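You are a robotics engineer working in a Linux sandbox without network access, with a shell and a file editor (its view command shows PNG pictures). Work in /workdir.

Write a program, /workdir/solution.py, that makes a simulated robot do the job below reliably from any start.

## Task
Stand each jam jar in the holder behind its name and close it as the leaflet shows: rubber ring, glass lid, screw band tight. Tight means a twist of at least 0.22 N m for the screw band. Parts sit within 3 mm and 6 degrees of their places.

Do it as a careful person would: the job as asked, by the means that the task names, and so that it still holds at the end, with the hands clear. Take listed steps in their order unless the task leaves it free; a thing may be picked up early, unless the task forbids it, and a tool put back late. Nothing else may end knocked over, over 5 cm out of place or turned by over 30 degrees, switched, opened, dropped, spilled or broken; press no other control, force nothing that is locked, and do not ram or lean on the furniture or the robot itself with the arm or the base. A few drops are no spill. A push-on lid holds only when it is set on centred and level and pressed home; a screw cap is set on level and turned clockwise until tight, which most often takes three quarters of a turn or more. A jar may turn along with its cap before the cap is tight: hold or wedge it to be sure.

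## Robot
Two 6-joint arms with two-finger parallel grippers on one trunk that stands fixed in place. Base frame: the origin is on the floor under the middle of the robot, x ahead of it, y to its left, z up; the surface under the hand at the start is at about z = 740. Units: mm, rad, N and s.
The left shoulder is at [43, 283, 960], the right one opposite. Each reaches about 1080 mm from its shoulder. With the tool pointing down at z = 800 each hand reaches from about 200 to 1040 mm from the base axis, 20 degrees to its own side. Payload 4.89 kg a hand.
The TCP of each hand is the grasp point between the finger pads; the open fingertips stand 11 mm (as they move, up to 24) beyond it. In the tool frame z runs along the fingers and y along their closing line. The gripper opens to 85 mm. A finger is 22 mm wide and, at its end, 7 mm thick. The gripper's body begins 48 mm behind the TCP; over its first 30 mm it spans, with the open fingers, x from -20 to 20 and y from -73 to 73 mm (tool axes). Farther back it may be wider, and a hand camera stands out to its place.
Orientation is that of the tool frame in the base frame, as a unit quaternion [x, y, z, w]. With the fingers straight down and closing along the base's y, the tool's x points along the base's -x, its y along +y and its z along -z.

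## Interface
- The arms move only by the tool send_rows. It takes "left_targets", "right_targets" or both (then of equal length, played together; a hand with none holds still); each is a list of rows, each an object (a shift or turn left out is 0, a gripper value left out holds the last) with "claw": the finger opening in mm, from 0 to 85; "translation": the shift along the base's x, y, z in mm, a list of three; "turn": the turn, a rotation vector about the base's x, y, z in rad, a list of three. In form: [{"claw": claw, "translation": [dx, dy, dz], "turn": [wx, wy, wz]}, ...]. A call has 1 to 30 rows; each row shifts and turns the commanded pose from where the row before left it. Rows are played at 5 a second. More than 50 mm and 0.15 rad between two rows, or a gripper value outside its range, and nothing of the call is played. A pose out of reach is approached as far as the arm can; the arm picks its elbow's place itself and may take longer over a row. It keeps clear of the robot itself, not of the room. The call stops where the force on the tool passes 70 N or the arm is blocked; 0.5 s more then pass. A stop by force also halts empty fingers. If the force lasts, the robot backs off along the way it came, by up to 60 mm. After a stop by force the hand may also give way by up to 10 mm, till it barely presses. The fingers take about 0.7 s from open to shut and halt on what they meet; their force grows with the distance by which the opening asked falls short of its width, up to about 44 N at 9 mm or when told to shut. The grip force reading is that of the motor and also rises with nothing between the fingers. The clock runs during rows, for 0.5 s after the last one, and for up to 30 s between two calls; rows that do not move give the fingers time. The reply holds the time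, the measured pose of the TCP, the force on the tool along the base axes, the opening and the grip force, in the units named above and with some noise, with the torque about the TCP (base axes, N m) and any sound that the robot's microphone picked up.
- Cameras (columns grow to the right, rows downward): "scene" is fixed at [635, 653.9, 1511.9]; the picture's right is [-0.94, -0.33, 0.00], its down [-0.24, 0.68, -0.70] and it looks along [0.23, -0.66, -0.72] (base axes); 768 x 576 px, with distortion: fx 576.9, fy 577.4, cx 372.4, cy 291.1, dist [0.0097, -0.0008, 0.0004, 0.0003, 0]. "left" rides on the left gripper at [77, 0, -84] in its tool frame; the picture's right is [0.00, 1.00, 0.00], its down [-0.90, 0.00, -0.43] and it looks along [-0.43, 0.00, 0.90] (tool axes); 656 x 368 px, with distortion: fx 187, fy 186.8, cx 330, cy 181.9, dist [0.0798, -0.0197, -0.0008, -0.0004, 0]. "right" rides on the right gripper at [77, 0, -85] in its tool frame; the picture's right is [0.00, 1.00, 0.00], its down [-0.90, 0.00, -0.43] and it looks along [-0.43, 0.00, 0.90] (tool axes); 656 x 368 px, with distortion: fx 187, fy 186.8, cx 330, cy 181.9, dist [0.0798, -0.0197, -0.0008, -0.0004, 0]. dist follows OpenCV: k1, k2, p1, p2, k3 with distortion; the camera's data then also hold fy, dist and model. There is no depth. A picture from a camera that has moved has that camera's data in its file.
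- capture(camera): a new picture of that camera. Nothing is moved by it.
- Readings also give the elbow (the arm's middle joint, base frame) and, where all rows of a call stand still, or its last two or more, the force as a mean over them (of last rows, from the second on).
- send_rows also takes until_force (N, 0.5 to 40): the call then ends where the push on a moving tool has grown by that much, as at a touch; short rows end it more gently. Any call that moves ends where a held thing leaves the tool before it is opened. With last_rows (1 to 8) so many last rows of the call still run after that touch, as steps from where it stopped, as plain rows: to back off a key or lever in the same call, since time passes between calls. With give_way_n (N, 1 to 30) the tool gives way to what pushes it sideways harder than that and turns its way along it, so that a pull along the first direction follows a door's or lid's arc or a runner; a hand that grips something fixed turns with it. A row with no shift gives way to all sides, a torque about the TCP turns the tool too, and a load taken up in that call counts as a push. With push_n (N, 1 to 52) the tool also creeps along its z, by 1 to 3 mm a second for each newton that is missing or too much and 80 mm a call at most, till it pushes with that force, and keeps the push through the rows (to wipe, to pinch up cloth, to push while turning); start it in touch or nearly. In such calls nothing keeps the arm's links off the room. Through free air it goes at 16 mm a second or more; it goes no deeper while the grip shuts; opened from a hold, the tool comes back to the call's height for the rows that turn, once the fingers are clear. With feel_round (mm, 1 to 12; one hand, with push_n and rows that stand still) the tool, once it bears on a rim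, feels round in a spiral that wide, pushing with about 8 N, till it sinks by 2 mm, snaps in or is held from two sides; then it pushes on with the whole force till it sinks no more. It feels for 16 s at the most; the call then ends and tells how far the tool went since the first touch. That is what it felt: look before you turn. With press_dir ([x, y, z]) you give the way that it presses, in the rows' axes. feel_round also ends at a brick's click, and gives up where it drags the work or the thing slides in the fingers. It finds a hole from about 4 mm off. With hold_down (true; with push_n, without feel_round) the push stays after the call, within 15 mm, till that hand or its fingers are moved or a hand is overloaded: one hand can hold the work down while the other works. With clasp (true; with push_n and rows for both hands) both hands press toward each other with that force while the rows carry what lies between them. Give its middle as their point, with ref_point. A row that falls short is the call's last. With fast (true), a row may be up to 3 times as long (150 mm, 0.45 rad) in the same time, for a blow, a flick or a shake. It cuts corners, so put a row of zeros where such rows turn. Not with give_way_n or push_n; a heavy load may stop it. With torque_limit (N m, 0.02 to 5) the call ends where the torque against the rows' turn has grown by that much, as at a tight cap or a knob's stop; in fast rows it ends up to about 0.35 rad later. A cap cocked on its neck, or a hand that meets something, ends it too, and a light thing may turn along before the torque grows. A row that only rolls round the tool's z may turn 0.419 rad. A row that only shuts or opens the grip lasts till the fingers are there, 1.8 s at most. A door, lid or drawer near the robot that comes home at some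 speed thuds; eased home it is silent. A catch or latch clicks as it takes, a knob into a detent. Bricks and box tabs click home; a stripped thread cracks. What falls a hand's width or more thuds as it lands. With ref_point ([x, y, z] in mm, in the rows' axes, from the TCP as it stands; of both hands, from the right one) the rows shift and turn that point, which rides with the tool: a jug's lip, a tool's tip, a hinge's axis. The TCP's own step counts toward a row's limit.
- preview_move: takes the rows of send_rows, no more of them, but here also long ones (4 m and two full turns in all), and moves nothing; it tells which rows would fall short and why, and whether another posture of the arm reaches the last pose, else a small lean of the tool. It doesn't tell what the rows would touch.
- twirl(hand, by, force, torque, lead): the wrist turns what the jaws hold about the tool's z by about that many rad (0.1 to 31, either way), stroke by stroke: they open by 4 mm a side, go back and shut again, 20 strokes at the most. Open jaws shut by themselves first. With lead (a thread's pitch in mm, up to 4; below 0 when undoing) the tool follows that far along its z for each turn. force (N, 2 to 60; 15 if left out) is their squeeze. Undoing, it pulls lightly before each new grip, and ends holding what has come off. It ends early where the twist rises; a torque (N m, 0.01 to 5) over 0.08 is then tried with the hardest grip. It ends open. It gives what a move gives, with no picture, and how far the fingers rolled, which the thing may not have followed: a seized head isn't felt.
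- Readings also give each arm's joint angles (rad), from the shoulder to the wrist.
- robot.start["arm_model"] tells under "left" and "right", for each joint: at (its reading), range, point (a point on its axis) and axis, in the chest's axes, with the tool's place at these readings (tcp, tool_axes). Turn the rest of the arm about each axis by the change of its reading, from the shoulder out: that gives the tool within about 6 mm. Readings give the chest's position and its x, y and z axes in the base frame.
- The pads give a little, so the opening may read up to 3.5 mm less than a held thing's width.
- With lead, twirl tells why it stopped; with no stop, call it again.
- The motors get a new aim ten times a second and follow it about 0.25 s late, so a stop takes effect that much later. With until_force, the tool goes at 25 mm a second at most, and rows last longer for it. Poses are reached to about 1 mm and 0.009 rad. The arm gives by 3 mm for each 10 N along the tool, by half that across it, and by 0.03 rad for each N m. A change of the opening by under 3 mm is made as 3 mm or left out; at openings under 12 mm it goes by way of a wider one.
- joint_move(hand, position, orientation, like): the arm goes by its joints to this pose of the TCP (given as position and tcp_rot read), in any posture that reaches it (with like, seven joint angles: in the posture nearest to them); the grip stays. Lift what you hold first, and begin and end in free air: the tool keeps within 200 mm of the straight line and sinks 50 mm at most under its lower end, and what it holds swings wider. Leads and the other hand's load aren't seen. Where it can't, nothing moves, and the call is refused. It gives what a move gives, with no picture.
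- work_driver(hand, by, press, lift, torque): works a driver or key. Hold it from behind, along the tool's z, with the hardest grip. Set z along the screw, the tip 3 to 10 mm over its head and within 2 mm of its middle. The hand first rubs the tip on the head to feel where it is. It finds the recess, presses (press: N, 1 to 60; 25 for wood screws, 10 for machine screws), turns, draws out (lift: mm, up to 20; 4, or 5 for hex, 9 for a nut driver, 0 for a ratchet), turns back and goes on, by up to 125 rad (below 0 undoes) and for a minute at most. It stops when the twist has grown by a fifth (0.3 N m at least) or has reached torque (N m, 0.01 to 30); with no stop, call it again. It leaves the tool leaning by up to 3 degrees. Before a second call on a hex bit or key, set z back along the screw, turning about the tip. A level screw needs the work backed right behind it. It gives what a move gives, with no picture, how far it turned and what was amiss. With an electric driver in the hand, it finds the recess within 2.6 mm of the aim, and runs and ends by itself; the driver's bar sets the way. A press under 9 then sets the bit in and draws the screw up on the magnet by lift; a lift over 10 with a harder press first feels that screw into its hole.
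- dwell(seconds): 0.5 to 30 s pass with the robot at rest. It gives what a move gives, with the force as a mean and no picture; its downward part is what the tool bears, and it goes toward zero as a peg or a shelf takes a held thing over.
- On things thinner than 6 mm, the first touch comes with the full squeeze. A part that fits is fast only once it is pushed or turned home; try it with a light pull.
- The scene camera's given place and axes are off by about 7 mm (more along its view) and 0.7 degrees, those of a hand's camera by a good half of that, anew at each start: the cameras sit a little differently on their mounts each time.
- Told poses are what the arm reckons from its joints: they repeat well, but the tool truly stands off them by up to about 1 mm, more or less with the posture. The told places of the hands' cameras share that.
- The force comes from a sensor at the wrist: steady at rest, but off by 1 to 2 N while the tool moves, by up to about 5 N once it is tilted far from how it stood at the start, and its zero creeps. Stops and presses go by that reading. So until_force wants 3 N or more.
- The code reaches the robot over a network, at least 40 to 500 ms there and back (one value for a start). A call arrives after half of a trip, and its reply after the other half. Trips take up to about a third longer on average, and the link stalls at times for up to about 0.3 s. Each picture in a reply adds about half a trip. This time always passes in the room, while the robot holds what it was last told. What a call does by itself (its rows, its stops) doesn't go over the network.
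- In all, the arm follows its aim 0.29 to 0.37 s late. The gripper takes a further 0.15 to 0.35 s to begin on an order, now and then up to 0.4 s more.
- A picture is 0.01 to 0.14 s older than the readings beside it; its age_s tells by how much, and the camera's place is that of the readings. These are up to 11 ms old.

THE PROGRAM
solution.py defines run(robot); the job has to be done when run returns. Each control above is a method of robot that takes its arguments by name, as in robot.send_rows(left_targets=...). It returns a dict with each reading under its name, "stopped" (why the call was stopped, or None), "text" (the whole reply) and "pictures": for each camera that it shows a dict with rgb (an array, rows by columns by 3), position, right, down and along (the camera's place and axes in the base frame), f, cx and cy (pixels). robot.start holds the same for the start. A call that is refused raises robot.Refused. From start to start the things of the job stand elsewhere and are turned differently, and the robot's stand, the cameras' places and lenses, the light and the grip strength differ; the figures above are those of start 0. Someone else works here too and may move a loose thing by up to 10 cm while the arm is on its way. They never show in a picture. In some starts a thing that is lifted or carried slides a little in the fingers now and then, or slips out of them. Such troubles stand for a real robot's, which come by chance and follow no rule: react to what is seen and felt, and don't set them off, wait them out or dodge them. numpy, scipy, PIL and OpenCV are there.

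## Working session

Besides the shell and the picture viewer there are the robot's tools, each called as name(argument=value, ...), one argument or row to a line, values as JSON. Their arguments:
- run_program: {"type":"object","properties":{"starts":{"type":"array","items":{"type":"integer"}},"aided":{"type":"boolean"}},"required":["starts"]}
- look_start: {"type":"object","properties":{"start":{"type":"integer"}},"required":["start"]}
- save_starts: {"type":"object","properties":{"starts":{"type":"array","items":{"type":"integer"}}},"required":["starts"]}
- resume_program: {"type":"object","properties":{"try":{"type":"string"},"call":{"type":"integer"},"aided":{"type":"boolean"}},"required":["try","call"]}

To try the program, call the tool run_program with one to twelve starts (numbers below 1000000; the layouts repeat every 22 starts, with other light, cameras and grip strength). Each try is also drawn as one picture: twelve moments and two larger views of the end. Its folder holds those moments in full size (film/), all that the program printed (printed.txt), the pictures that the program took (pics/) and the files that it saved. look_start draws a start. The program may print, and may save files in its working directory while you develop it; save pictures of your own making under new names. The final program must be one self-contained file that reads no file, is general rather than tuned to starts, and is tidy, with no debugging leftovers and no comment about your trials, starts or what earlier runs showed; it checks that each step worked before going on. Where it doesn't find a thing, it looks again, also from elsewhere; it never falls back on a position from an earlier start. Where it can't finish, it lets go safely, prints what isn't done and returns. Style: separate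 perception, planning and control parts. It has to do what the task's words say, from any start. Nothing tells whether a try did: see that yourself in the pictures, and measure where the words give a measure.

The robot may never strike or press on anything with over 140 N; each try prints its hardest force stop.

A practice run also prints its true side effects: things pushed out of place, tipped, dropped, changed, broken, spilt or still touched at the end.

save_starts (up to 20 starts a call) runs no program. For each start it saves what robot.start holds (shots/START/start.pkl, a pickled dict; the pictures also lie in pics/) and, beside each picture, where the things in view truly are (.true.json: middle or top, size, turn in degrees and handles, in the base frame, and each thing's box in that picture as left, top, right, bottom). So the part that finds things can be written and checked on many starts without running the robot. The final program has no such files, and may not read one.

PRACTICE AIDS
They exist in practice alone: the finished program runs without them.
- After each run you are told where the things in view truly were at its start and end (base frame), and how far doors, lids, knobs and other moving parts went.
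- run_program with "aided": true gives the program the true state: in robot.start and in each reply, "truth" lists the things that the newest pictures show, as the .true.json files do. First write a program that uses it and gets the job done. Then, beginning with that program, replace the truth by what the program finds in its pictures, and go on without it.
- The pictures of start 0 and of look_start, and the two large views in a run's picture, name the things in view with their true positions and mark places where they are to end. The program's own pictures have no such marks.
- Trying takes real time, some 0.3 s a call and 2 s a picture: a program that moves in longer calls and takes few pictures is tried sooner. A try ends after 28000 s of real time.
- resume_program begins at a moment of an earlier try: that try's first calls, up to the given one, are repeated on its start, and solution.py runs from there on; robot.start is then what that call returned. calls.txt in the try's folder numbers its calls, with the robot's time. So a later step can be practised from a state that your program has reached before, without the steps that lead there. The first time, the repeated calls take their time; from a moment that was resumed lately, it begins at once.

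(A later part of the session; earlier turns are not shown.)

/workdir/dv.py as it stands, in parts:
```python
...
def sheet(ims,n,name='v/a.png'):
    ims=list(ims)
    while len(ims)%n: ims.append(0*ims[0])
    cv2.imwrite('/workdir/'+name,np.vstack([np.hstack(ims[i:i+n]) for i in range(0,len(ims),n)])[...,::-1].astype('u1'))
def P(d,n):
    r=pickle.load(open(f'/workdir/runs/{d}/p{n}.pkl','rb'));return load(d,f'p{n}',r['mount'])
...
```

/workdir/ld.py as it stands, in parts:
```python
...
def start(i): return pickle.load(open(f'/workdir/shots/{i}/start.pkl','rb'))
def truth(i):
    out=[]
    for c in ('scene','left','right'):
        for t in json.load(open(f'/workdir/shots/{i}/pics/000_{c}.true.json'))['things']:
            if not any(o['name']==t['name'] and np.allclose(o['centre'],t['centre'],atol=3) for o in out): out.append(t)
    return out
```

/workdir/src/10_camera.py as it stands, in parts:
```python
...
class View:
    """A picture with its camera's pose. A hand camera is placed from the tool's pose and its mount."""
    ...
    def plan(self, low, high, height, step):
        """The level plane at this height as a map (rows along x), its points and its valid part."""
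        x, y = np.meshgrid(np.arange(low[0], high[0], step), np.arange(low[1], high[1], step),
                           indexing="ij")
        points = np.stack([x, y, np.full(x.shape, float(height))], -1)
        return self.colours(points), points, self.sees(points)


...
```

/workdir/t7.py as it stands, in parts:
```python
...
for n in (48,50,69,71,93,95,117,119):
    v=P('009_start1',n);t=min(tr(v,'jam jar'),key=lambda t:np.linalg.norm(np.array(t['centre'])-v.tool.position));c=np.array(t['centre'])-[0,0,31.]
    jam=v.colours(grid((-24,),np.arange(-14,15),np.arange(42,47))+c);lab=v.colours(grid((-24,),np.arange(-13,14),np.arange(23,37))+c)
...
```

```bash
cd /workdir && cat exp1.py && echo ------- && cat exp2.py && echo ------- && cat exp3.py && echo ------ && cat exp4.py && echo ----- && cat m.py && echo ---- && cat devhook.py build.sh lg.sh dv.py ld.py
```

```text
def T(robot,n): return [t for t in robot.truth if n in t['name']]
def cal(A,H):
    s=SIDES[A.side];views=[]
    for yaw,a,b,z in [(0,55,50,850),(0,55,-50,850),(0,40,0,905),(75,0,0,850),(130,0,0,850),(-80,0,0,850)]:
        y=math.radians(yaw*s)
        if yaw: a,b=55*math.cos(y),55*math.sin(y)
        A.move(H.point(a,b,z),hand_rotation(H.yaw+y),85);views.append(A.look())
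    hs=[refine_holder(v,H,(),True)[0] for v in views]
    A.mount,H,sh=calibrate(views,hs);log('cal',np.degrees(A.mount[:3]),A.mount[3:],H,sh)
    A.move(H.point(40,0,880),hand_rotation(H.yaw));return H
def run(robot):
    L,R=Arm(robot,'left'),Arm(robot,'right')
    R.move([560,-400,950],hand_rotation());L.move([800,40,920],hand_rotation())
    H=find_holder(L.look());p=H.point(-38,0,753+tip_drop(32));l=least_lean('left',[p+up(40)],H.yaw)
    L.move(p+up(40),hand_rotation(H.yaw,l),58);L.feel(p,10);L.grip(0)
    L.travel(L.aim+[680-H.x,0,0],step=15);L.grip(55);L.move(L.position+up(60));L.move([730,0,900],hand_rotation(),85)
    H=find_holder(L.look());H=cal(L,H);L.move([560,400,950],hand_rotation());cal(R,H);R.move([560,-400,950],hand_rotation())
    import pickle;pickle.dump((L.mount,R.mount),open('mounts.pkl','wb'))
    for k,n in enumerate(['apricot','straw','goose','plum']):
        J=T(robot,n)[0];c=np.array(J['centre'],float);yaw=wrap(math.radians(J['yaw']+90),math.pi/2)
        l=least_lean('left',[c+up(75)],yaw);L.move(c+up(75),hand_rotation(yaw,l),70);v=L.look()
        o=Outline.circle(13.6,62,-1)+Outline.circle(21.2,59.3)
        q,sh=fit(v,lambda p:o.at([p[0],p[1],752]),c[:2]);log('jar',n,q,sh,c)
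        p=np.r_[q,752+27+tip_drop(48,l)];L.settle(p+up(30),hand_rotation(yaw,l),.5);L.feel(p,8);L.grip(30);L.look();z0=L.position[2]-752
        L.move(L.position+up(70),step=20);v=L.look();log('held',T(robot,n),z0)
        L.move(H.pocket(k,770+z0+60),hand_rotation(H.yaw,l),step=30);v=L.look();H,sh=refine_holder(v,H,range(k));log(H,sh,T(robot,n),T(robot,'holder'))
        L.settle(H.pocket(k,770+z0+3),hand_rotation(H.yaw,l),.25);L.look()
        if k%2==0: L.press(5,2.5)
        else: L.feel(L.aim-up(35),5,2)
        log('base at',L.position[2]-z0)
        if L.position[2]-z0>765:
            L.press(10,2,feel_round=3);log('base at',L.position[2]-z0)
        L.grip(58);L.move(L.position+up(70),step=20);L.look();log(T(robot,n),H.pocket(k))
-------

def T(robot,n): return [t for t in robot.truth if n in t['name']]
def S(ts): return [(t['centre'],t['tilt']) for t in ts]
JAR=Outline.circle(13.6,62,-1)+Outline.circle(21.2,59.3)
RING=Outline.circle(21.2,4,1)+Outline.circle(16.35,4,-1)
LID=Outline.circle(21.1,7.5,1)
BAND=Outline.circle(23.9,20.7,1)+Outline.circle(14.6,20.7,-1)
def F(v,o,c,z):
    q,sh=fit(v,lambda p:o.at([p[0],p[1],z]),c[:2]);return q,sh
def F3(v,o,c):
    q,sh=fit(v,lambda p:o.at(p),c);return q,sh
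def run(robot):
    L,R=Arm(robot,'left'),Arm(robot,'right');L.mount=np.array([-0.007937892543853974, 9.450774142706152e-05, -0.006657342668144606, 0.952344887019207, -33.37253471389536, -114.77389882440582]);R.mount=np.array([0.0012965707340194257, 0.00010330057999356734, 0.0008990046116526622, 3.513943059787632, -28.086493376158508, -113.3579363210038])
    H=Holder(687.2,10.7,0);D=hand_rotation()
    L.move([760,100,900],D);L.look();rings=[t['centre'] for t in T(robot,'ring')]
    for k,(z,miss) in enumerate([(756.5,(0,0)),(755,(0,0)),(756.5,(1,0)),(756.5,(0,1.2))]):
        c=np.array(rings[k],float);L.move(np.r_[c[:2],870],D,54);L.move(c+up(55));q,sh=F(L.look(),RING,c,760);log('= ring',q,sh,c)
        p=np.r_[q,z+tip_drop(42)];L.settle(p+up(12),D,.4);L.move(p,step=5);L.grip(41.5);z0=L.position[2]-760+2.5
        L.travel(L.aim+up(8),step=4);L.move(L.position+up(92),step=20);v=L.look();q,sh=F3(v,RING,L.position-up(z0));log('= held',q-L.position,sh,z0,S(T(robot,'ring'))[k],L.position,L.opening);off=(q-L.position)
        L.move(H.pocket(k,811+z0+45),step=30);v=L.look();j,sh=F(v,JAR,H.pocket(k),752);q,s2=F3(v,RING,L.position+off);off=q-L.position;log('= jar',j,sh,off,s2)
        L.settle(np.r_[j-off[:2]+miss,814+z0+3],D,.25);L.look();L.press(3,2.5);log('= base',L.position[2]+off[2],'tips',L.position[2]-fingertip(41.6));L.look()
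        L.grip(52);L.move(L.position+up(45),step=15);v=L.look();log('= on',F3(v,RING,np.r_[j,811.3]),F(v,Outline.circle(13.6,62,-1),H.pocket(k),752),S(T(robot,'ring'))[k])
    L.move([560,400,950],D)
    R.move([780,-250,900],D);R.look();lids=[t['centre'] for t in T(robot,'lid')];bands=[t['centre'] for t in T(robot,'band')]
    J=[]
    for k in range(2):
        c=np.array(lids[k],float);R.move(np.r_[c[:2],870],D,56);R.move(c+up(60));q,sh=F(R.look(),LID,c,752);log('= lid',q,sh,c)
        p=np.r_[q,753.2+tip_drop(42)];R.settle(p+up(12),D,.5);R.move(p,step=5);R.grip(36);R.look();z0=R.position[2]-752
        R.move(R.position+up(115),step=20);v=R.look();q,sh=F3(v,LID,R.position-up(z0));log('= held',q-R.position,sh,z0);off=(q-R.position)
        R.move(H.pocket(k,815+z0+45),step=30);v=R.look();j,sh=F(v,Outline.circle(13.6,62,-1),H.pocket(k),752);q,s2=F3(v,LID,R.position+off);log('= jar',j,sh,q-R.position,s2);J.append(j)
        R.settle(np.r_[j,815+6+z0+3],D,.25);R.look();R.press(4,1.5);log('= base',R.position[2]-z0)
        if R.position[2]-z0>817: R.press(8,2,feel_round=2);log('= base',R.position[2]-z0)
        R.grip(54);R.move(R.position+up(45),step=15);v=R.look();log('= on',S(T(robot,'lid'))[k],S(T(robot,'ring'))[k])
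    for k in range(2):
        c=np.array(bands[k],float);R.move(np.r_[c[:2],870],D,64);R.move(c+up(60));q,sh=F(R.look(),BAND,c,752);log('= band',q,sh,c)
        p=np.r_[q,752+5+tip_drop(50)];R.settle(p+up(20),D,.5);R.move(p,step=8);R.grip(42);R.look();z0=R.position[2]-752
        R.move(R.position+up(115),step=20);v=R.look();q,sh=F3(v,BAND,R.position-up(z0));log('= held',q-R.position,sh,z0);off=(q-R.position)
        R.move(H.pocket(k,823+z0+45),step=30);v=R.look()
        R.settle(np.r_[J[k]-off[:2],823+z0+3],D,.25);R.look();R.press(4,2);log('= base',R.position[2]-z0,S(T(robot,'band'))[k])
        if k==0:
            for i in range(3):
                R.read(robot.twirl(hand='right',by=12,force=25,torque=.35,lead=3));R.resync();log('= tw',T(robot,'band')[k],T(robot,'apricot'));break
        else:
            for i in range(10):
                R.play([dict(turn=[0,0,-.26])]*2,push_n=4,torque_limit=.35);R.resync();log('= tu',T(robot,'band')[k]['yaw'],S(T(robot,'band'))[k],T(robot,'straw')[0]['yaw'])
                if R.reply['stopped']: break
                if i==4: R.grip(60);R.move(R.position,D);R.grip(42)
        R.grip(62);R.move(R.position+up(45),step=15);R.move(None,D);R.look()
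-------
def T(robot,n): return [t for t in robot.truth if n in t['name']]
def S(ts): return [(t['centre'],t['tilt']) for t in ts]
RING=Outline.circle(21.2,4,1)+Outline.circle(16.35,4,-1)
def F(v,o,c,z):
    q,sh=fit(v,lambda p:o.at([p[0],p[1],z]),c[:2]);return q,sh
def F3(v,o,c):
    q,sh=fit(v,lambda p:o.at(p),c);return q,sh
def near(robot,n,c): return min(S(T(robot,n)),key=lambda t:np.linalg.norm(np.array(t[0])-c))
def run(robot):
    L,R=Arm(robot,'left'),Arm(robot,'right');L.mount=np.array([-0.007937892543853974, 9.450774142706152e-05, -0.006657342668144606, 0.952344887019207, -33.37253471389536, -114.77389882440582]);R.mount=np.array([0.0012965707340194257, 0.00010330057999356734, 0.0008990046116526622, 3.513943059787632, -28.086493376158508, -113.3579363210038])
    H=Holder(687.2,10.7,0);D=hand_rotation()
    L.move([760,100,900],D);L.look();rings=[t['centre'] for t in T(robot,'ring')]
    trials=[(w,sp) for rep in range(3) for sp in (30,4) for w in (42.3,41.8,41.3,40.5,39)]
    k=0;Q={}
    for w,sp in trials:
        for i in range(4):
            k=(k+1)%4;c=np.array(rings[k],float);t=near(robot,'ring',c)
            if t[1]<2 and np.linalg.norm(t[0]-c)<2.5: break
        L.move(c+up(55),D,54)
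        if k not in Q: Q[k]=F(L.look(),RING,c,760)[0]
        p=np.r_[Q[k],753.7+tip_drop(42)];L.settle(p+up(12),D,.4);L.move(p,step=5);L.grip(w);f=L.reply['left_finger_force'];w0=L.opening;z0=L.position[2]-762;e=L.position-p
        if sp==4: st=L.travel(L.aim+up(24),step=4)
        else: st=L.play([dict(translation=[0,0,30]),dict(translation=[0,0,0])]);L.resync()
        if st: L.travel(p+up(25))
        v=L.look();t=near(robot,'ring',L.position-up(15));d=t[0]-L.position
        log('= trial',w,sp,'ring',k,'e',e[:2],'w0',w0,f,'w1',L.opening,'stop',bool(st),'HELD' if t[0][2]>770 else 'LOST','slip',round(-d[2]-z0,1),d[:2],'tilt',t[1])
        if t[0][2]>770: L.travel(np.r_[Q[k],762.5-d[2]],step=8)
        L.grip(54);L.move(p+up(45));L.look();log('end',near(robot,'ring',c))
------
def T(robot,n): return [t for t in robot.truth if n in t['name']]
def rep(robot,R):
    R.look();log('=',[(t['centre'],t['yaw'],t['tilt']) for t in T(robot,'band')[1:2]+T(robot,'straw')+T(robot,'holder')+T(robot,'lid')[1:2]+T(robot,'ring')[1:2]])
def run(robot):
    R=Arm(robot,'right');p=R.position.copy()
    R.feel(p-up(16),4,2);rep(robot,R);R.grip(60);rep(robot,R)
    if MODE=='twirl':
        R.grip(42)
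        for i in range(2):
            R.read(robot.twirl(hand='right',by=14,force=25,torque=.35,lead=3));R.resync();rep(robot,R)
        R.move(None,hand_rotation())
        R.grip(40);R.play([dict(turn=[0,0,-.03])]*10,torque_limit=.25);R.resync();rep(robot,R)
    else:
      for i in range(6):
        R.move(np.r_[p[:2],R.aim[2]],hand_rotation(2.0),60);R.grip(40)
        for j in range(4):
            R.play([dict(turn=[0,0,-.125])]*8,push_n=4,torque_limit=.35);R.resync()
            if R.reply['stopped']: break
        st=R.reply['stopped'];rep(robot,R)
        if st:
            R.read(robot.dwell(seconds=1))
            for tq in (.1,.1,.1):
                R.play([dict(turn=[0,0,-.02])]*10,torque_limit=tq);R.resync();rep(robot,R)
            break
        R.grip(60)
    R.grip(62);R.move(R.position+up(45),step=15);rep(robot,R)
-----
MODE='twirl'
----

# ---- development logging
import pickle as _pk, contextlib as _cl, traceback as _tb
np.set_printoptions(precision=2,suppress=True,linewidth=220)
_N=[0];_LOG=[None]
def log(*a):
    if _LOG[0] is None: _LOG[0]=open('log.txt','w')
    print(*a,file=_LOG[0],flush=True)
class _Proxy:
    def __init__(s,r): s._r=r;s.start=r.start;s.Refused=r.Refused;s.state=r.start;s.truth=r.start.get('truth')
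    def __getattr__(s,name):
        f=getattr(s._r,name)
        def call(**kw):
            import sys
            rep=f(**kw);_N[0]+=1
            if rep.get('truth'): s.truth=rep['truth']
            fr=sys._getframe(1);st=[]
            while fr and len(st)<5: st.append(fr.f_code.co_name);fr=fr.f_back
            st=[x for x in st if x not in('play','travel','<lambda>','_inner','attempt')][:3]
            if name=='capture':
                r=dict(rep);r['state']={k:v for k,v in s.state.items() if k not in('pictures','truth','text','arm_model')}
                me=sys._getframe(1).f_locals.get('self');r['mount']=getattr(me,'mount',None);r['by']=st
                _pk.dump(r,open(f'p{_N[0]}.pkl','wb'));log(f'#{_N[0]} pic',kw['camera'],'<'.join(st))
            elif 't' in rep:
                s.state=rep;h=kw.get('hand') or ('left' if 'left_targets' in kw else 'right' if 'right_targets' in kw else getattr(sys._getframe(1).f_locals.get('self'),'side','left'))
                e=Rotation.from_quat(rep[h+'_tcp_rot'])*Rotation.from_quat([0,1,0,0]).inv()
                txt=' '.join(x for x in rep['text'].split('\n') if not x.startswith(('left_','right_','chest','t:','left joints','right joints')))
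                log(f'#{_N[0]} t{rep["t"]}',h[0],'<'.join(st),rep[h+'_position'],np.round(e.as_euler('ZYX',degrees=True),1).tolist(),'F',rep[h+'_wrist_force'],'Mz',rep[h+'_moment'][2],'w',rep[h+'_grip_width'],rep[h+'_finger_force'],txt.replace('the force on the tool changed by as much as was asked; the commanded pose now lies on the row\'s line, as far along as the tool got','TOUCH'))
            return rep
        return call
_inner=run
def run(robot):
    try: _inner(_Proxy(robot))
    except Exception:
        log(_tb.format_exc());raise
#!/bin/bash
# build.sh [extra files]: concatenates src and extras into solution.py
cd /workdir; cat src/*.py "$@" > solution.py; python3 -c "import ast;ast.parse(open('solution.py').read())"
#!/bin/bash
# lg.sh dir pattern-to-drop
d=${1:-$(ls -d /workdir/runs/* | tail -1)}
grep -v "${2:- pic \| move<}" $d/log.txt | sed "s/np.float64//g; s/'name': //g; s/'size'[^]]*], //g; s/'foot_top_z'[^]]*]//g; s/\(\.[0-9][0-9]\)[0-9]*/\1/g; s/array//g; s/<run//g; s/<<module>//; s/  */ /g" | cut -c1-${W:-330}
import pickle,glob,sys,time
for f in sorted(glob.glob('/workdir/src/*.py')): exec(compile(open(f).read(),f,'exec'))
np.set_printoptions(precision=2,suppress=True,linewidth=200)
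SETS=('006_start13','007_start2','007_start5','007_start8','007_start17')
def load(d,n,mount=None):
    r=pickle.load(open(f'/workdir/runs/{d}/{n}.pkl','rb'));h=list(r['pictures'])[0];s=r['state']
    v=View(r['pictures'][h],Tool(s[h+'_position'],Rotation.from_quat(s[h+'_tcp_rot']),s[h+'_grip_width']) if h!='scene' else None,mount);v.truth=r.get('truth');v.r=r;v.h=h
    return v
def tr(v,n): return [t for t in v.truth if n in t['name']]
def draw(v,outl,k=3,box=None):
    im=cv2.resize(v.rgb.astype('u1'),None,fx=k,fy=k,interpolation=cv2.INTER_CUBIC)
    uv=(v.project(outl.points)+.5)*k-.5
    for p,s in zip(uv,v.sees(outl.points)): cv2.circle(im,(int(round(p[0])),int(round(p[1]))),1 if k>3 else 0,(0,0,255) if s else (255,0,255),-1)
    if box: c=np.clip(uv.mean(0).astype(int),box//2,np.array(im.shape[1::-1])-box//2);im=im[c[1]-box//2:c[1]+box//2,c[0]-box//2:c[0]+box//2]
    return im[::-1,::-1]
def sheet(ims,n,name='v/a.png'):
    ims=list(ims)
    while len(ims)%n: ims.append(0*ims[0])
    cv2.imwrite('/workdir/'+name,np.vstack([np.hstack(ims[i:i+n]) for i in range(0,len(ims),n)])[...,::-1].astype('u1'))
def P(d,n):
    r=pickle.load(open(f'/workdir/runs/{d}/p{n}.pkl','rb'));return load(d,f'p{n}',r['mount'])
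def crop(v,p,half=45,size=380):
    u=np.clip(v.project(np.array(p,float)).astype(int),half,np.array(v.rgb.shape[1::-1])-half)
    return cv2.resize(v.rgb[u[1]-half:u[1]+half,u[0]-half:u[0]+half][::-1,::-1],(size,size),interpolation=cv2.INTER_CUBIC).clip(0,255)
import pickle,json,numpy as np
def start(i): return pickle.load(open(f'/workdir/shots/{i}/start.pkl','rb'))
def truth(i):
    out=[]
    for c in ('scene','left','right'):
        for t in json.load(open(f'/workdir/shots/{i}/pics/000_{c}.true.json'))['things']:
            if not any(o['name']==t['name'] and np.allclose(o['centre'],t['centre'],atol=3) for o in out): out.append(t)
    return out
```

View /workdir/start0/pics/000_scene.png

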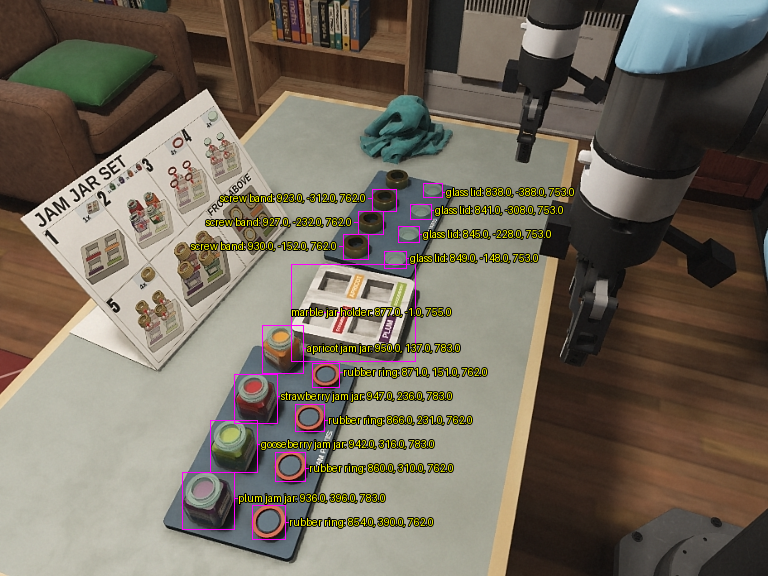

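```bash
cd /workdir && cat > t8.py <<'E'
from dv import *
import ld
ims=[]
for i in range(22):
    s=ld.start(i);v=View(s['pictures']['scene'])
    im,pts,val=v.plan((560,-620),(1150,620),752,2.6)
    im=(im*val[...,None])[::-1,::-1].copy()
    cv2.putText(im,str(i),(5,20),0,.7,(255,255,0),2)
    ims.append(im)
sheet(ims,4)
print(ld.start(0).keys())
for i in range(22):
    t=ld.truth(i);h=[x for x in t if 'holder' in x['name']][0]
    print(i,h['centre'],h['yaw'],ld.start(i)['left_position'],ld.start(i)['right_position'],sorted(set(x['name'] for x in t if not any(k in x['name'] for k in('jar','ring','lid','band')))))
E
python3 t8.py
```

```text
dict_keys(['stopped', 'text', 't', 'left_position', 'left_tcp_rot', 'left_wrist_force', 'left_moment', 'left_grip_width', 'left_finger_force', 'left_joint angles', 'left_elbow', 'right_position', 'right_tcp_rot', 'right_wrist_force', 'right_moment', 'right_grip_width', 'right_finger_force', 'right_joint angles', 'right_elbow', 'chest position', 'chest axes', 'pictures', 'arm_model'])
0 [877.0, -1.0, 755.0] -86.0 [558.7, 222.8, 1085.7] [656.4, -225.5, 1006.8] []
1 [906.0, 11.0, 755.0] -89.0 [402.7, 605.3, 1012.5] [629.2, -258.3, 992.7] []
2 [924.0, 56.0, 755.0] -83.0 [666.4, 367.6, 1019.4] [614.8, -301.0, 1083.1] []
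3 [884.0, -13.0, 755.0] -84.0 [623.7, 283.8, 1080.6] [573.4, -234.4, 1040.7] []
4 [899.0, -5.0, 755.0] -79.0 [566.9, 193.2, 992.4] [675.6, -389.7, 1033.1] []
5 [933.0, -1.0, 755.0] -92.0 [527.2, 190.0, 1065.8] [562.0, -290.5, 1002.9] []
6 [910.0, -7.0, 755.0] -100.0 [677.4, 331.7, 1081.6] [631.3, -283.7, 1042.1] []
7 [880.0, -18.0, 755.0] -96.0 [510.8, 230.3, 1090.3] [553.7, -254.5, 985.3] []
8 [918.0, 62.0, 755.0] -100.0 [642.4, 249.1, 1076.6] [541.4, -144.2, 1092.8] []
9 [914.0, 17.0, 755.0] -96.0 [603.0, 271.1, 1067.7] [587.0, -250.0, 1000.9] []
10 [916.0, -22.0, 755.0] -91.0 [579.6, 260.7, 1022.2] [643.1, -366.4, 1038.9] []
11 [902.0, -6.0, 755.0] -88.0 [400.1, 604.1, 1034.4] [553.6, -322.2, 996.9] []
12 [892.0, -10.0, 755.0] -79.0 [715.7, 348.4, 1019.3] [589.2, -311.3, 1055.5] []
13 [909.0, -4.0, 755.0] -74.0 [593.5, 171.8, 1072.1] [674.7, -378.4, 1001.8] []
14 [930.0, 7.0, 755.0] -93.0 [510.9, 230.6, 1073.7] [648.4, -231.5, 1087.7] []
15 [871.0, -4.0, 755.0] -92.0 [685.5, 290.4, 1016.1] [562.5, -292.7, 1071.5] []
16 [915.0, -10.0, 755.0] -85.0 [541.1, 146.2, 1080.7] [655.3, -385.9, 1066.2] []
17 [911.0, -56.0, 755.0] -89.0 [535.7, 165.8, 1074.2] [565.7, -243.5, 1004.6] []
18 [941.0, -20.0, 755.0] -86.0 [607.2, 212.4, 1033.6] [615.1, -319.6, 1059.1] []
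19 [890.0, -90.0, 755.0] -94.0 [545.8, 127.5, 1052.8] [602.8, -425.2, 989.0] []
20 [874.0, 78.0, 755.0] -92.0 [541.4, 256.0, 1075.3] [659.8, -191.3, 1017.4] []
21 [876.0, 26.0, 755.0] -93.0 [618.3, 220.9, 1047.1] [392.9, -609.6, 1015.1] []
```

View /workdir/v/a.png

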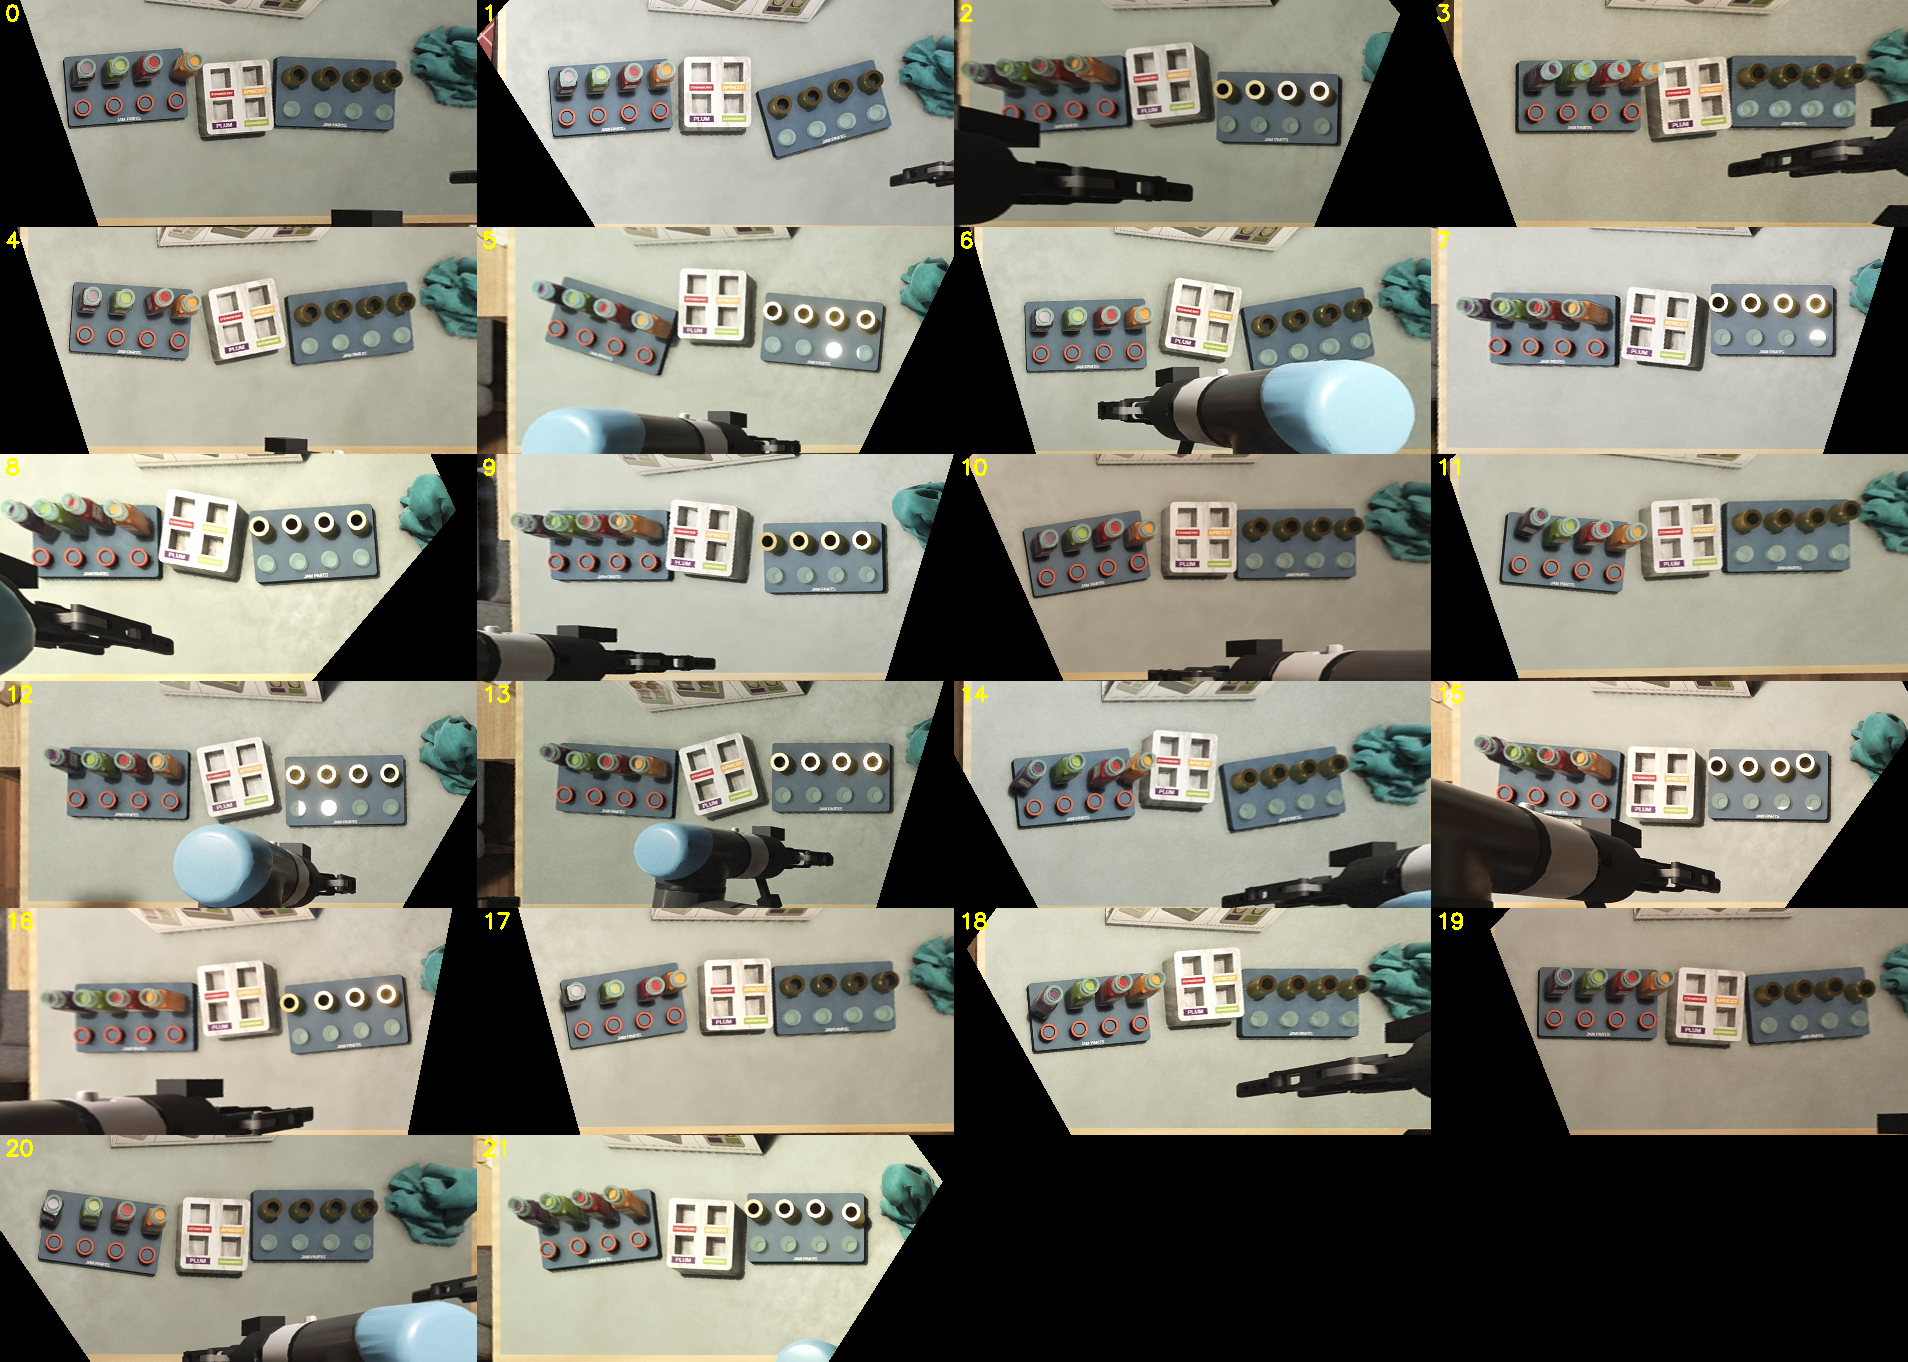

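```bash
cd /workdir && cat > t8.py <<'E'
from dv import *
ims=[]
for d,ns in (('009_start1',(48,50,71)),('014_start1',(37,39,47,104,106,145,156,158,204))):
    for n in ns:
        try: v=P(d,n)
        except Exception as e: print(n,e);continue
        im=v.rgb[::-1,::-1][:, 150:500].copy();im=cv2.resize(im,None,fx=1.35,fy=1.35,interpolation=cv2.INTER_CUBIC).clip(0,255)
        cv2.putText(im,f'{d[:3]} {n}',(5,20),0,.7,(255,255,0),2);ims.append(im);print(n,v.tool.position,v.tool.opening)
sheet(ims,4)
E
python3 t8.py; W=260 ./lg.sh runs/018_start1 ' pic ' | tail -42;  W=260 ./lg.sh runs/019_start1 ' pic '| tail -14
```

```text
48 [939.7 158.4 870.7] 48.1
50 [737.6 -30.6 879. ] 48.1
71 [735.8  51.4 878.3] 48.1
37 [848.6 311.  876. ] 41.6
39 [737.5  51.9 875.5] 41.6
47 [739.4  52.6 876.9] 51.7
104 [ 795.3 -174.6  891. ] 42.0
106 [736.9 -30.4 882.9] 42.0
145 [737.5  48.6 880.9] 54.0
156 [ 874.  -152.1  893.2] 48.8
158 [737.  -30.4 893.7] 48.8
204 [736.1  52.6 879. ] 61.9
#1 t573.6 r feel [736.1, 52.5, 842.0] [0.1, -0.1, -0.1] F [-0.4, -0.9, 1.5] Mz 0.0 w 48.8 20.5 stopped in row 6 (right hand): TOUCH
= [([736.0, 52.0, 826.0], -164.0, 0), ([737.0, 52.0, 783.0], -89.0, 0), ([687.0, 11.0, 755.0], -90.0, 0), ([736.0, 52.0, 817.0], -75.0, 0), ([738.0, 51.0, 814.0], -89.0, 0)]
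#3 t575.8 r grip [736.2, 52.4, 842.0] [-0.5, -0.1, -0.1] F [0.2, -0.7, 0.7] Mz 0.01 w 60.0 0.0 
= [([736.0, 52.0, 822.0], -164.0, 9), ([737.0, 52.0, 783.0], -89.0, 0), ([687.0, 11.0, 755.0], -90.0, 0), ([736.0, 52.0, 817.0], -75.0, 0), ([738.0, 51.0, 814.0], -89.0, 0)]
#5 t580.5 r move [736.2, 52.3, 841.8] [114.2, 0.1, -0.1] F [0.2, -0.6, 0.9] Mz -0.01 w 60.0 0.0 
#6 t582.2 r grip [736.2, 52.3, 841.8] [114.2, 0.1, -0.1] F [0.4, -1.0, 0.7] Mz -0.01 w 50.4 27.5 
#7 t584.7 r run [736.3, 52.1, 840.0] [56.9, 0.1, 0.2] F [1.7, -2.0, 4.5] Mz 0.02 w 49.2 25.2 
#8 t587.2 r run [736.3, 52.9, 839.0] [-0.3, 0.0, 0.7] F [2.7, 0.7, 2.7] Mz 0.04 w 49.2 24.9 
#9 t589.9 r run [737.1, 53.4, 838.2] [-57.7, 0.3, 0.8] F [2.7, 0.1, 4.6] Mz 0.03 w 49.2 24.3 
#10 t592.4 r run [737.2, 52.3, 837.8] [-115.1, 0.3, 0.8] F [3.1, -0.9, 4.7] Mz 0.04 w 49.2 24.6 
= [([737.0, 52.0, 819.0], -39.0, 1), ([737.0, 52.0, 784.0], -91.0, 1), ([687.0, 11.0, 755.0], -90.0, 0), ([737.0, 52.0, 817.0], -78.0, 1), ([737.0, 51.0, 814.0], -92.0, 1)]
#12 t594.9 r grip [737.0, 52.3, 837.8] [-115.2, 0.2, 0.8] F [0.4, -0.8, 0.4] Mz 0.0 w 60.4 0.0 
#13 t601.8 r move [736.2, 52.7, 835.9] [114.9, -0.2, -0.5] F [0.1, -0.8, 0.7] Mz 0.01 w 60.4 0.0 
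#14 t602.9 r move [736.1, 52.6, 836.2] [114.9, -0.2, -0.5] F [0.2, -1.4, 1.3] Mz 0.02 w 60.4 0.0 
#15 t604.5 r grip [736.3, 52.7, 836.3] [114.9, -0.2, -0.7] F [1.0, -0.4, 1.0] Mz 0.01 w 50.4 27.2 
#16 t607.0 r run [736.7, 52.7, 835.9] [57.6, -0.3, -0.7] F [2.8, 0.8, 3.5] Mz 0.02 w 50.4 26.5 
#17 t609.5 r run [736.6, 52.2, 835.4] [0.3, -0.5, -0.6] F [3.2, 1.3, 3.8] Mz 0.06 w 50.4 26.6 
#18 t612.0 r run [736.5, 52.1, 834.9] [-57.1, -0.3, -0.3] F [1.9, -2.7, 3.7] Mz 0.04 w 50.4 26.9 
#19 t614.5 r run [736.3, 52.2, 834.3] [-114.3, -0.2, -0.5] F [1.0, -2.1, 3.7] Mz 0.06 w 50.4 26.6 
= [([737.0, 53.0, 817.0], 92.0, 0), ([737.0, 53.0, 783.0], -92.0, 0), ([687.0, 11.0, 755.0], -90.0, 0), ([736.0, 53.0, 817.0], -78.0, 0), ([737.0, 52.0, 814.0], -93.0, 0)]
#21 t616.6 r grip [736.0, 52.4, 833.7] [-114.3, -0.2, -0.5] F [-0.1, -0.8, 0.7] Mz 0.0 w 60.4 0.1 
#22 t623.5 r move [736.1, 52.5, 833.2] [114.7, 0.2, -0.3] F [0.4, -1.2, 0.0] Mz 0.01 w 60.4 0.1 
#23 t624.5 r move [736.1, 52.5, 833.2] [114.5, 0.2, -0.1] F [0.5, -1.0, 0.2] Mz 0.01 w 60.4 0.1 
#24 t626.4 r grip [736.3, 52.6, 833.5] [114.5, 0.2, -0.3] F [1.1, -0.3, 0.8] Mz 0.01 w 50.0 25.7 
#25 t628.9 r run [736.6, 52.6, 832.8] [57.3, 0.1, -0.1] F [1.0, -1.1, 4.7] Mz 0.03 w 50.0 26.0 
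#26 t631.4 r run [736.8, 52.4, 832.3] [-0.3, 0.0, 0.1] F [2.6, 0.6, 2.5] Mz -0.02 w 50.0 25.8 
#27 t633.9 r run [735.8, 53.4, 831.5] [-50.9, -0.1, 0.0] F [0.1, -0.9, 1.1] Mz -0.04 w 48.8 29.7 stopped in row 8 (right hand): the torque grew by the amount asked; the commanded pose is now the measured one
= [([737.0, 52.0, 815.0], -65.0, 0), ([737.0, 52.0, 783.0], -89.0, 0), ([687.0, 11.0, 755.0], -90.0, 0), ([736.0, 53.0, 817.0], -75.0, 0), ([737.0, 52.0, 814.0], -90.0, 0)]
#29 t636.1 l run [559.1, 399.3, 949.9] [-0.1, -0.1, 0.0] F [-0.2, -0.1, 1.2] Mz 0.0 w 52.1 0.0 
#30 t637.9 r run [736.2, 53.5, 831.5] [-54.6, -0.1, 0.1] F [0.5, -0.9, 0.5] Mz 0.03 w 48.8 29.0 stopped in row 6 (right hand): the torque grew by the amount asked; the commanded pose is now the measured one
= [([737.0, 52.0, 815.0], -69.0, 0), ([737.0, 52.0, 783.0], -92.0, 0), ([687.0, 11.0, 755.0], -90.0, 0), ([736.0, 53.0, 817.0], -79.0, 0), ([737.0, 52.0, 814.0], -94.0, 0)]
#32 t639.4 r run [736.2, 53.5, 831.5] [-54.6, -0.1, 0.1] F [0.7, -1.1, 0.9] Mz 0.02 w 48.8 28.8 stopped in row 2 (right hand): the torque grew by the amount asked; the commanded pose is now the measured one
= [([737.0, 52.0, 815.0], -69.0, 0), ([737.0, 52.0, 783.0], -92.0, 0), ([687.0, 11.0, 755.0], -90.0, 0), ([736.0, 53.0, 817.0], -79.0, 0), ([737.0, 52.0, 814.0], -94.0, 0)]
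#34 t641.0 r run [736.2, 53.5, 831.5] [-54.6, -0.1, 0.1] F [1.1, -1.2, 0.7] Mz 0.03 w 48.8 28.9 stopped in row 2 (right hand): the torque grew by the amount asked; the commanded pose is now the measured one
= [([737.0, 52.0, 815.0], -69.0, 0), ([737.0, 52.0, 783.0], -92.0, 0), ([687.0, 11.0, 755.0], -90.0, 0), ([736.0, 53.0, 817.0], -79.0, 0), ([737.0, 52.0, 814.0], -94.0, 0)]
#36 t643.1 r grip [736.2, 53.5, 831.5] [-54.7, -0.1, 0.1] F [1.1, -1.2, 0.6] Mz 0.0 w 61.9 0.1 
#37 t645.0 r move [736.2, 53.8, 876.9] [-54.7, -0.1, 0.1] F [0.7, -1.4, 0.2] Mz -0.03 w 61.9 0.0 
= [([737.0, 52.0, 815.0], -69.0, 0), ([737.0, 52.0, 783.0], -92.0, 0), ([687.0, 11.0, 755.0], -90.0, 0), ([736.0, 53.0, 817.0], -79.0, 0), ([737.0, 52.0, 814.0], -94.0, 0)]
#3 t575.8 r grip [736.2, 52.4, 842.0] [-0.5, -0.1, -0.1] F [0.2, -0.7, 0.7] Mz 0.01 w 60.0 0.0 
= [([736.0, 52.0, 822.0], -164.0, 9), ([737.0, 52.0, 783.0], -89.0, 0), ([687.0, 11.0, 755.0], -90.0, 0), ([736.0, 52.0, 817.0], -75.0, 0), ([738.0, 51.0, 814.0], -89.0, 0)]
#5 t578.5 r grip [736.2, 52.5, 842.1] [-0.5, -0.1, -0.1] F [0.1, -0.9, 0.7] Mz 0.01 w 49.2 23.3 
#6 t642.5 r run [736.7, 52.5, 837.2] [30.9, -0.1, 0.1] F [0.2, -0.9, 0.9] Mz -0.01 w 73.2 0.0 fingers rolled: 11.81 strokes: 7 stopped: the twist at the wrist rose to the torque asked for
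= [([737.0, 53.0, 815.0], -131.0, 0), ([737.0, 53.0, 783.0], -90.0, 0), ([687.0, 11.0, 755.0], -90.0, 0), ([737.0, 52.0, 817.0], -83.0, 0), ([737.0, 52.0, 814.0], -93.0, 0)]
#8 t656.7 r run [736.8, 52.5, 837.3] [21.4, -0.2, 0.1] F [0.8, -1.1, 0.5] Mz 0.01 w 73.2 0.0 fingers rolled: 0.10 strokes: 2 stopped: the twist at the wrist rose to the torque asked for
= [([737.0, 52.0, 815.0], -131.0, 0), ([737.0, 52.0, 783.0], -89.0, 0), ([687.0, 11.0, 755.0], -90.0, 0), ([737.0, 52.0, 817.0], -83.0, 0), ([737.0, 52.0, 814.0], -93.0, 0)]
#10 t659.0 r move [736.8, 52.5, 837.2] [-0.0, -0.2, 0.1] F [0.5, -0.9, 0.3] Mz 0.01 w 73.2 0.1 
#11 t661.1 r grip [736.8, 52.5, 837.3] [0.1, -0.2, -0.0] F [0.5, -0.8, 0.5] Mz 0.01 w 50.0 25.8 
#12 t662.6 r run [736.7, 52.5, 837.3] [-3.4, -0.2, 0.0] F [0.1, -0.8, 0.6] Mz -0.03 w 50.0 26.5 stopped in row 4 (right hand): the torque grew by the amount asked; the commanded pose is now the measured one
= [([737.0, 52.0, 815.0], -133.0, 0), ([737.0, 52.0, 783.0], -91.0, 0), ([687.0, 11.0, 755.0], -90.0, 0), ([737.0, 52.0, 817.0], -85.0, 0), ([738.0, 52.0, 814.0], -95.0, 0)]
#14 t664.9 r grip [736.7, 52.5, 837.3] [-3.3, -0.2, 0.0] F [0.2, -1.0, 0.5] Mz 0.01 w 61.9 0.1 
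#15 t666.8 r move [736.4, 52.5, 882.4] [-3.3, -0.2, 0.0] F [0.4, -1.2, 0.5] Mz 0.0 w 61.9 0.1 
= [([737.0, 52.0, 815.0], -133.0, 0), ([737.0, 52.0, 783.0], -91.0, 0), ([687.0, 11.0, 755.0], -90.0, 0), ([737.0, 52.0, 817.0], -85.0, 0), ([738.0, 52.0, 814.0], -95.0, 0)]
```

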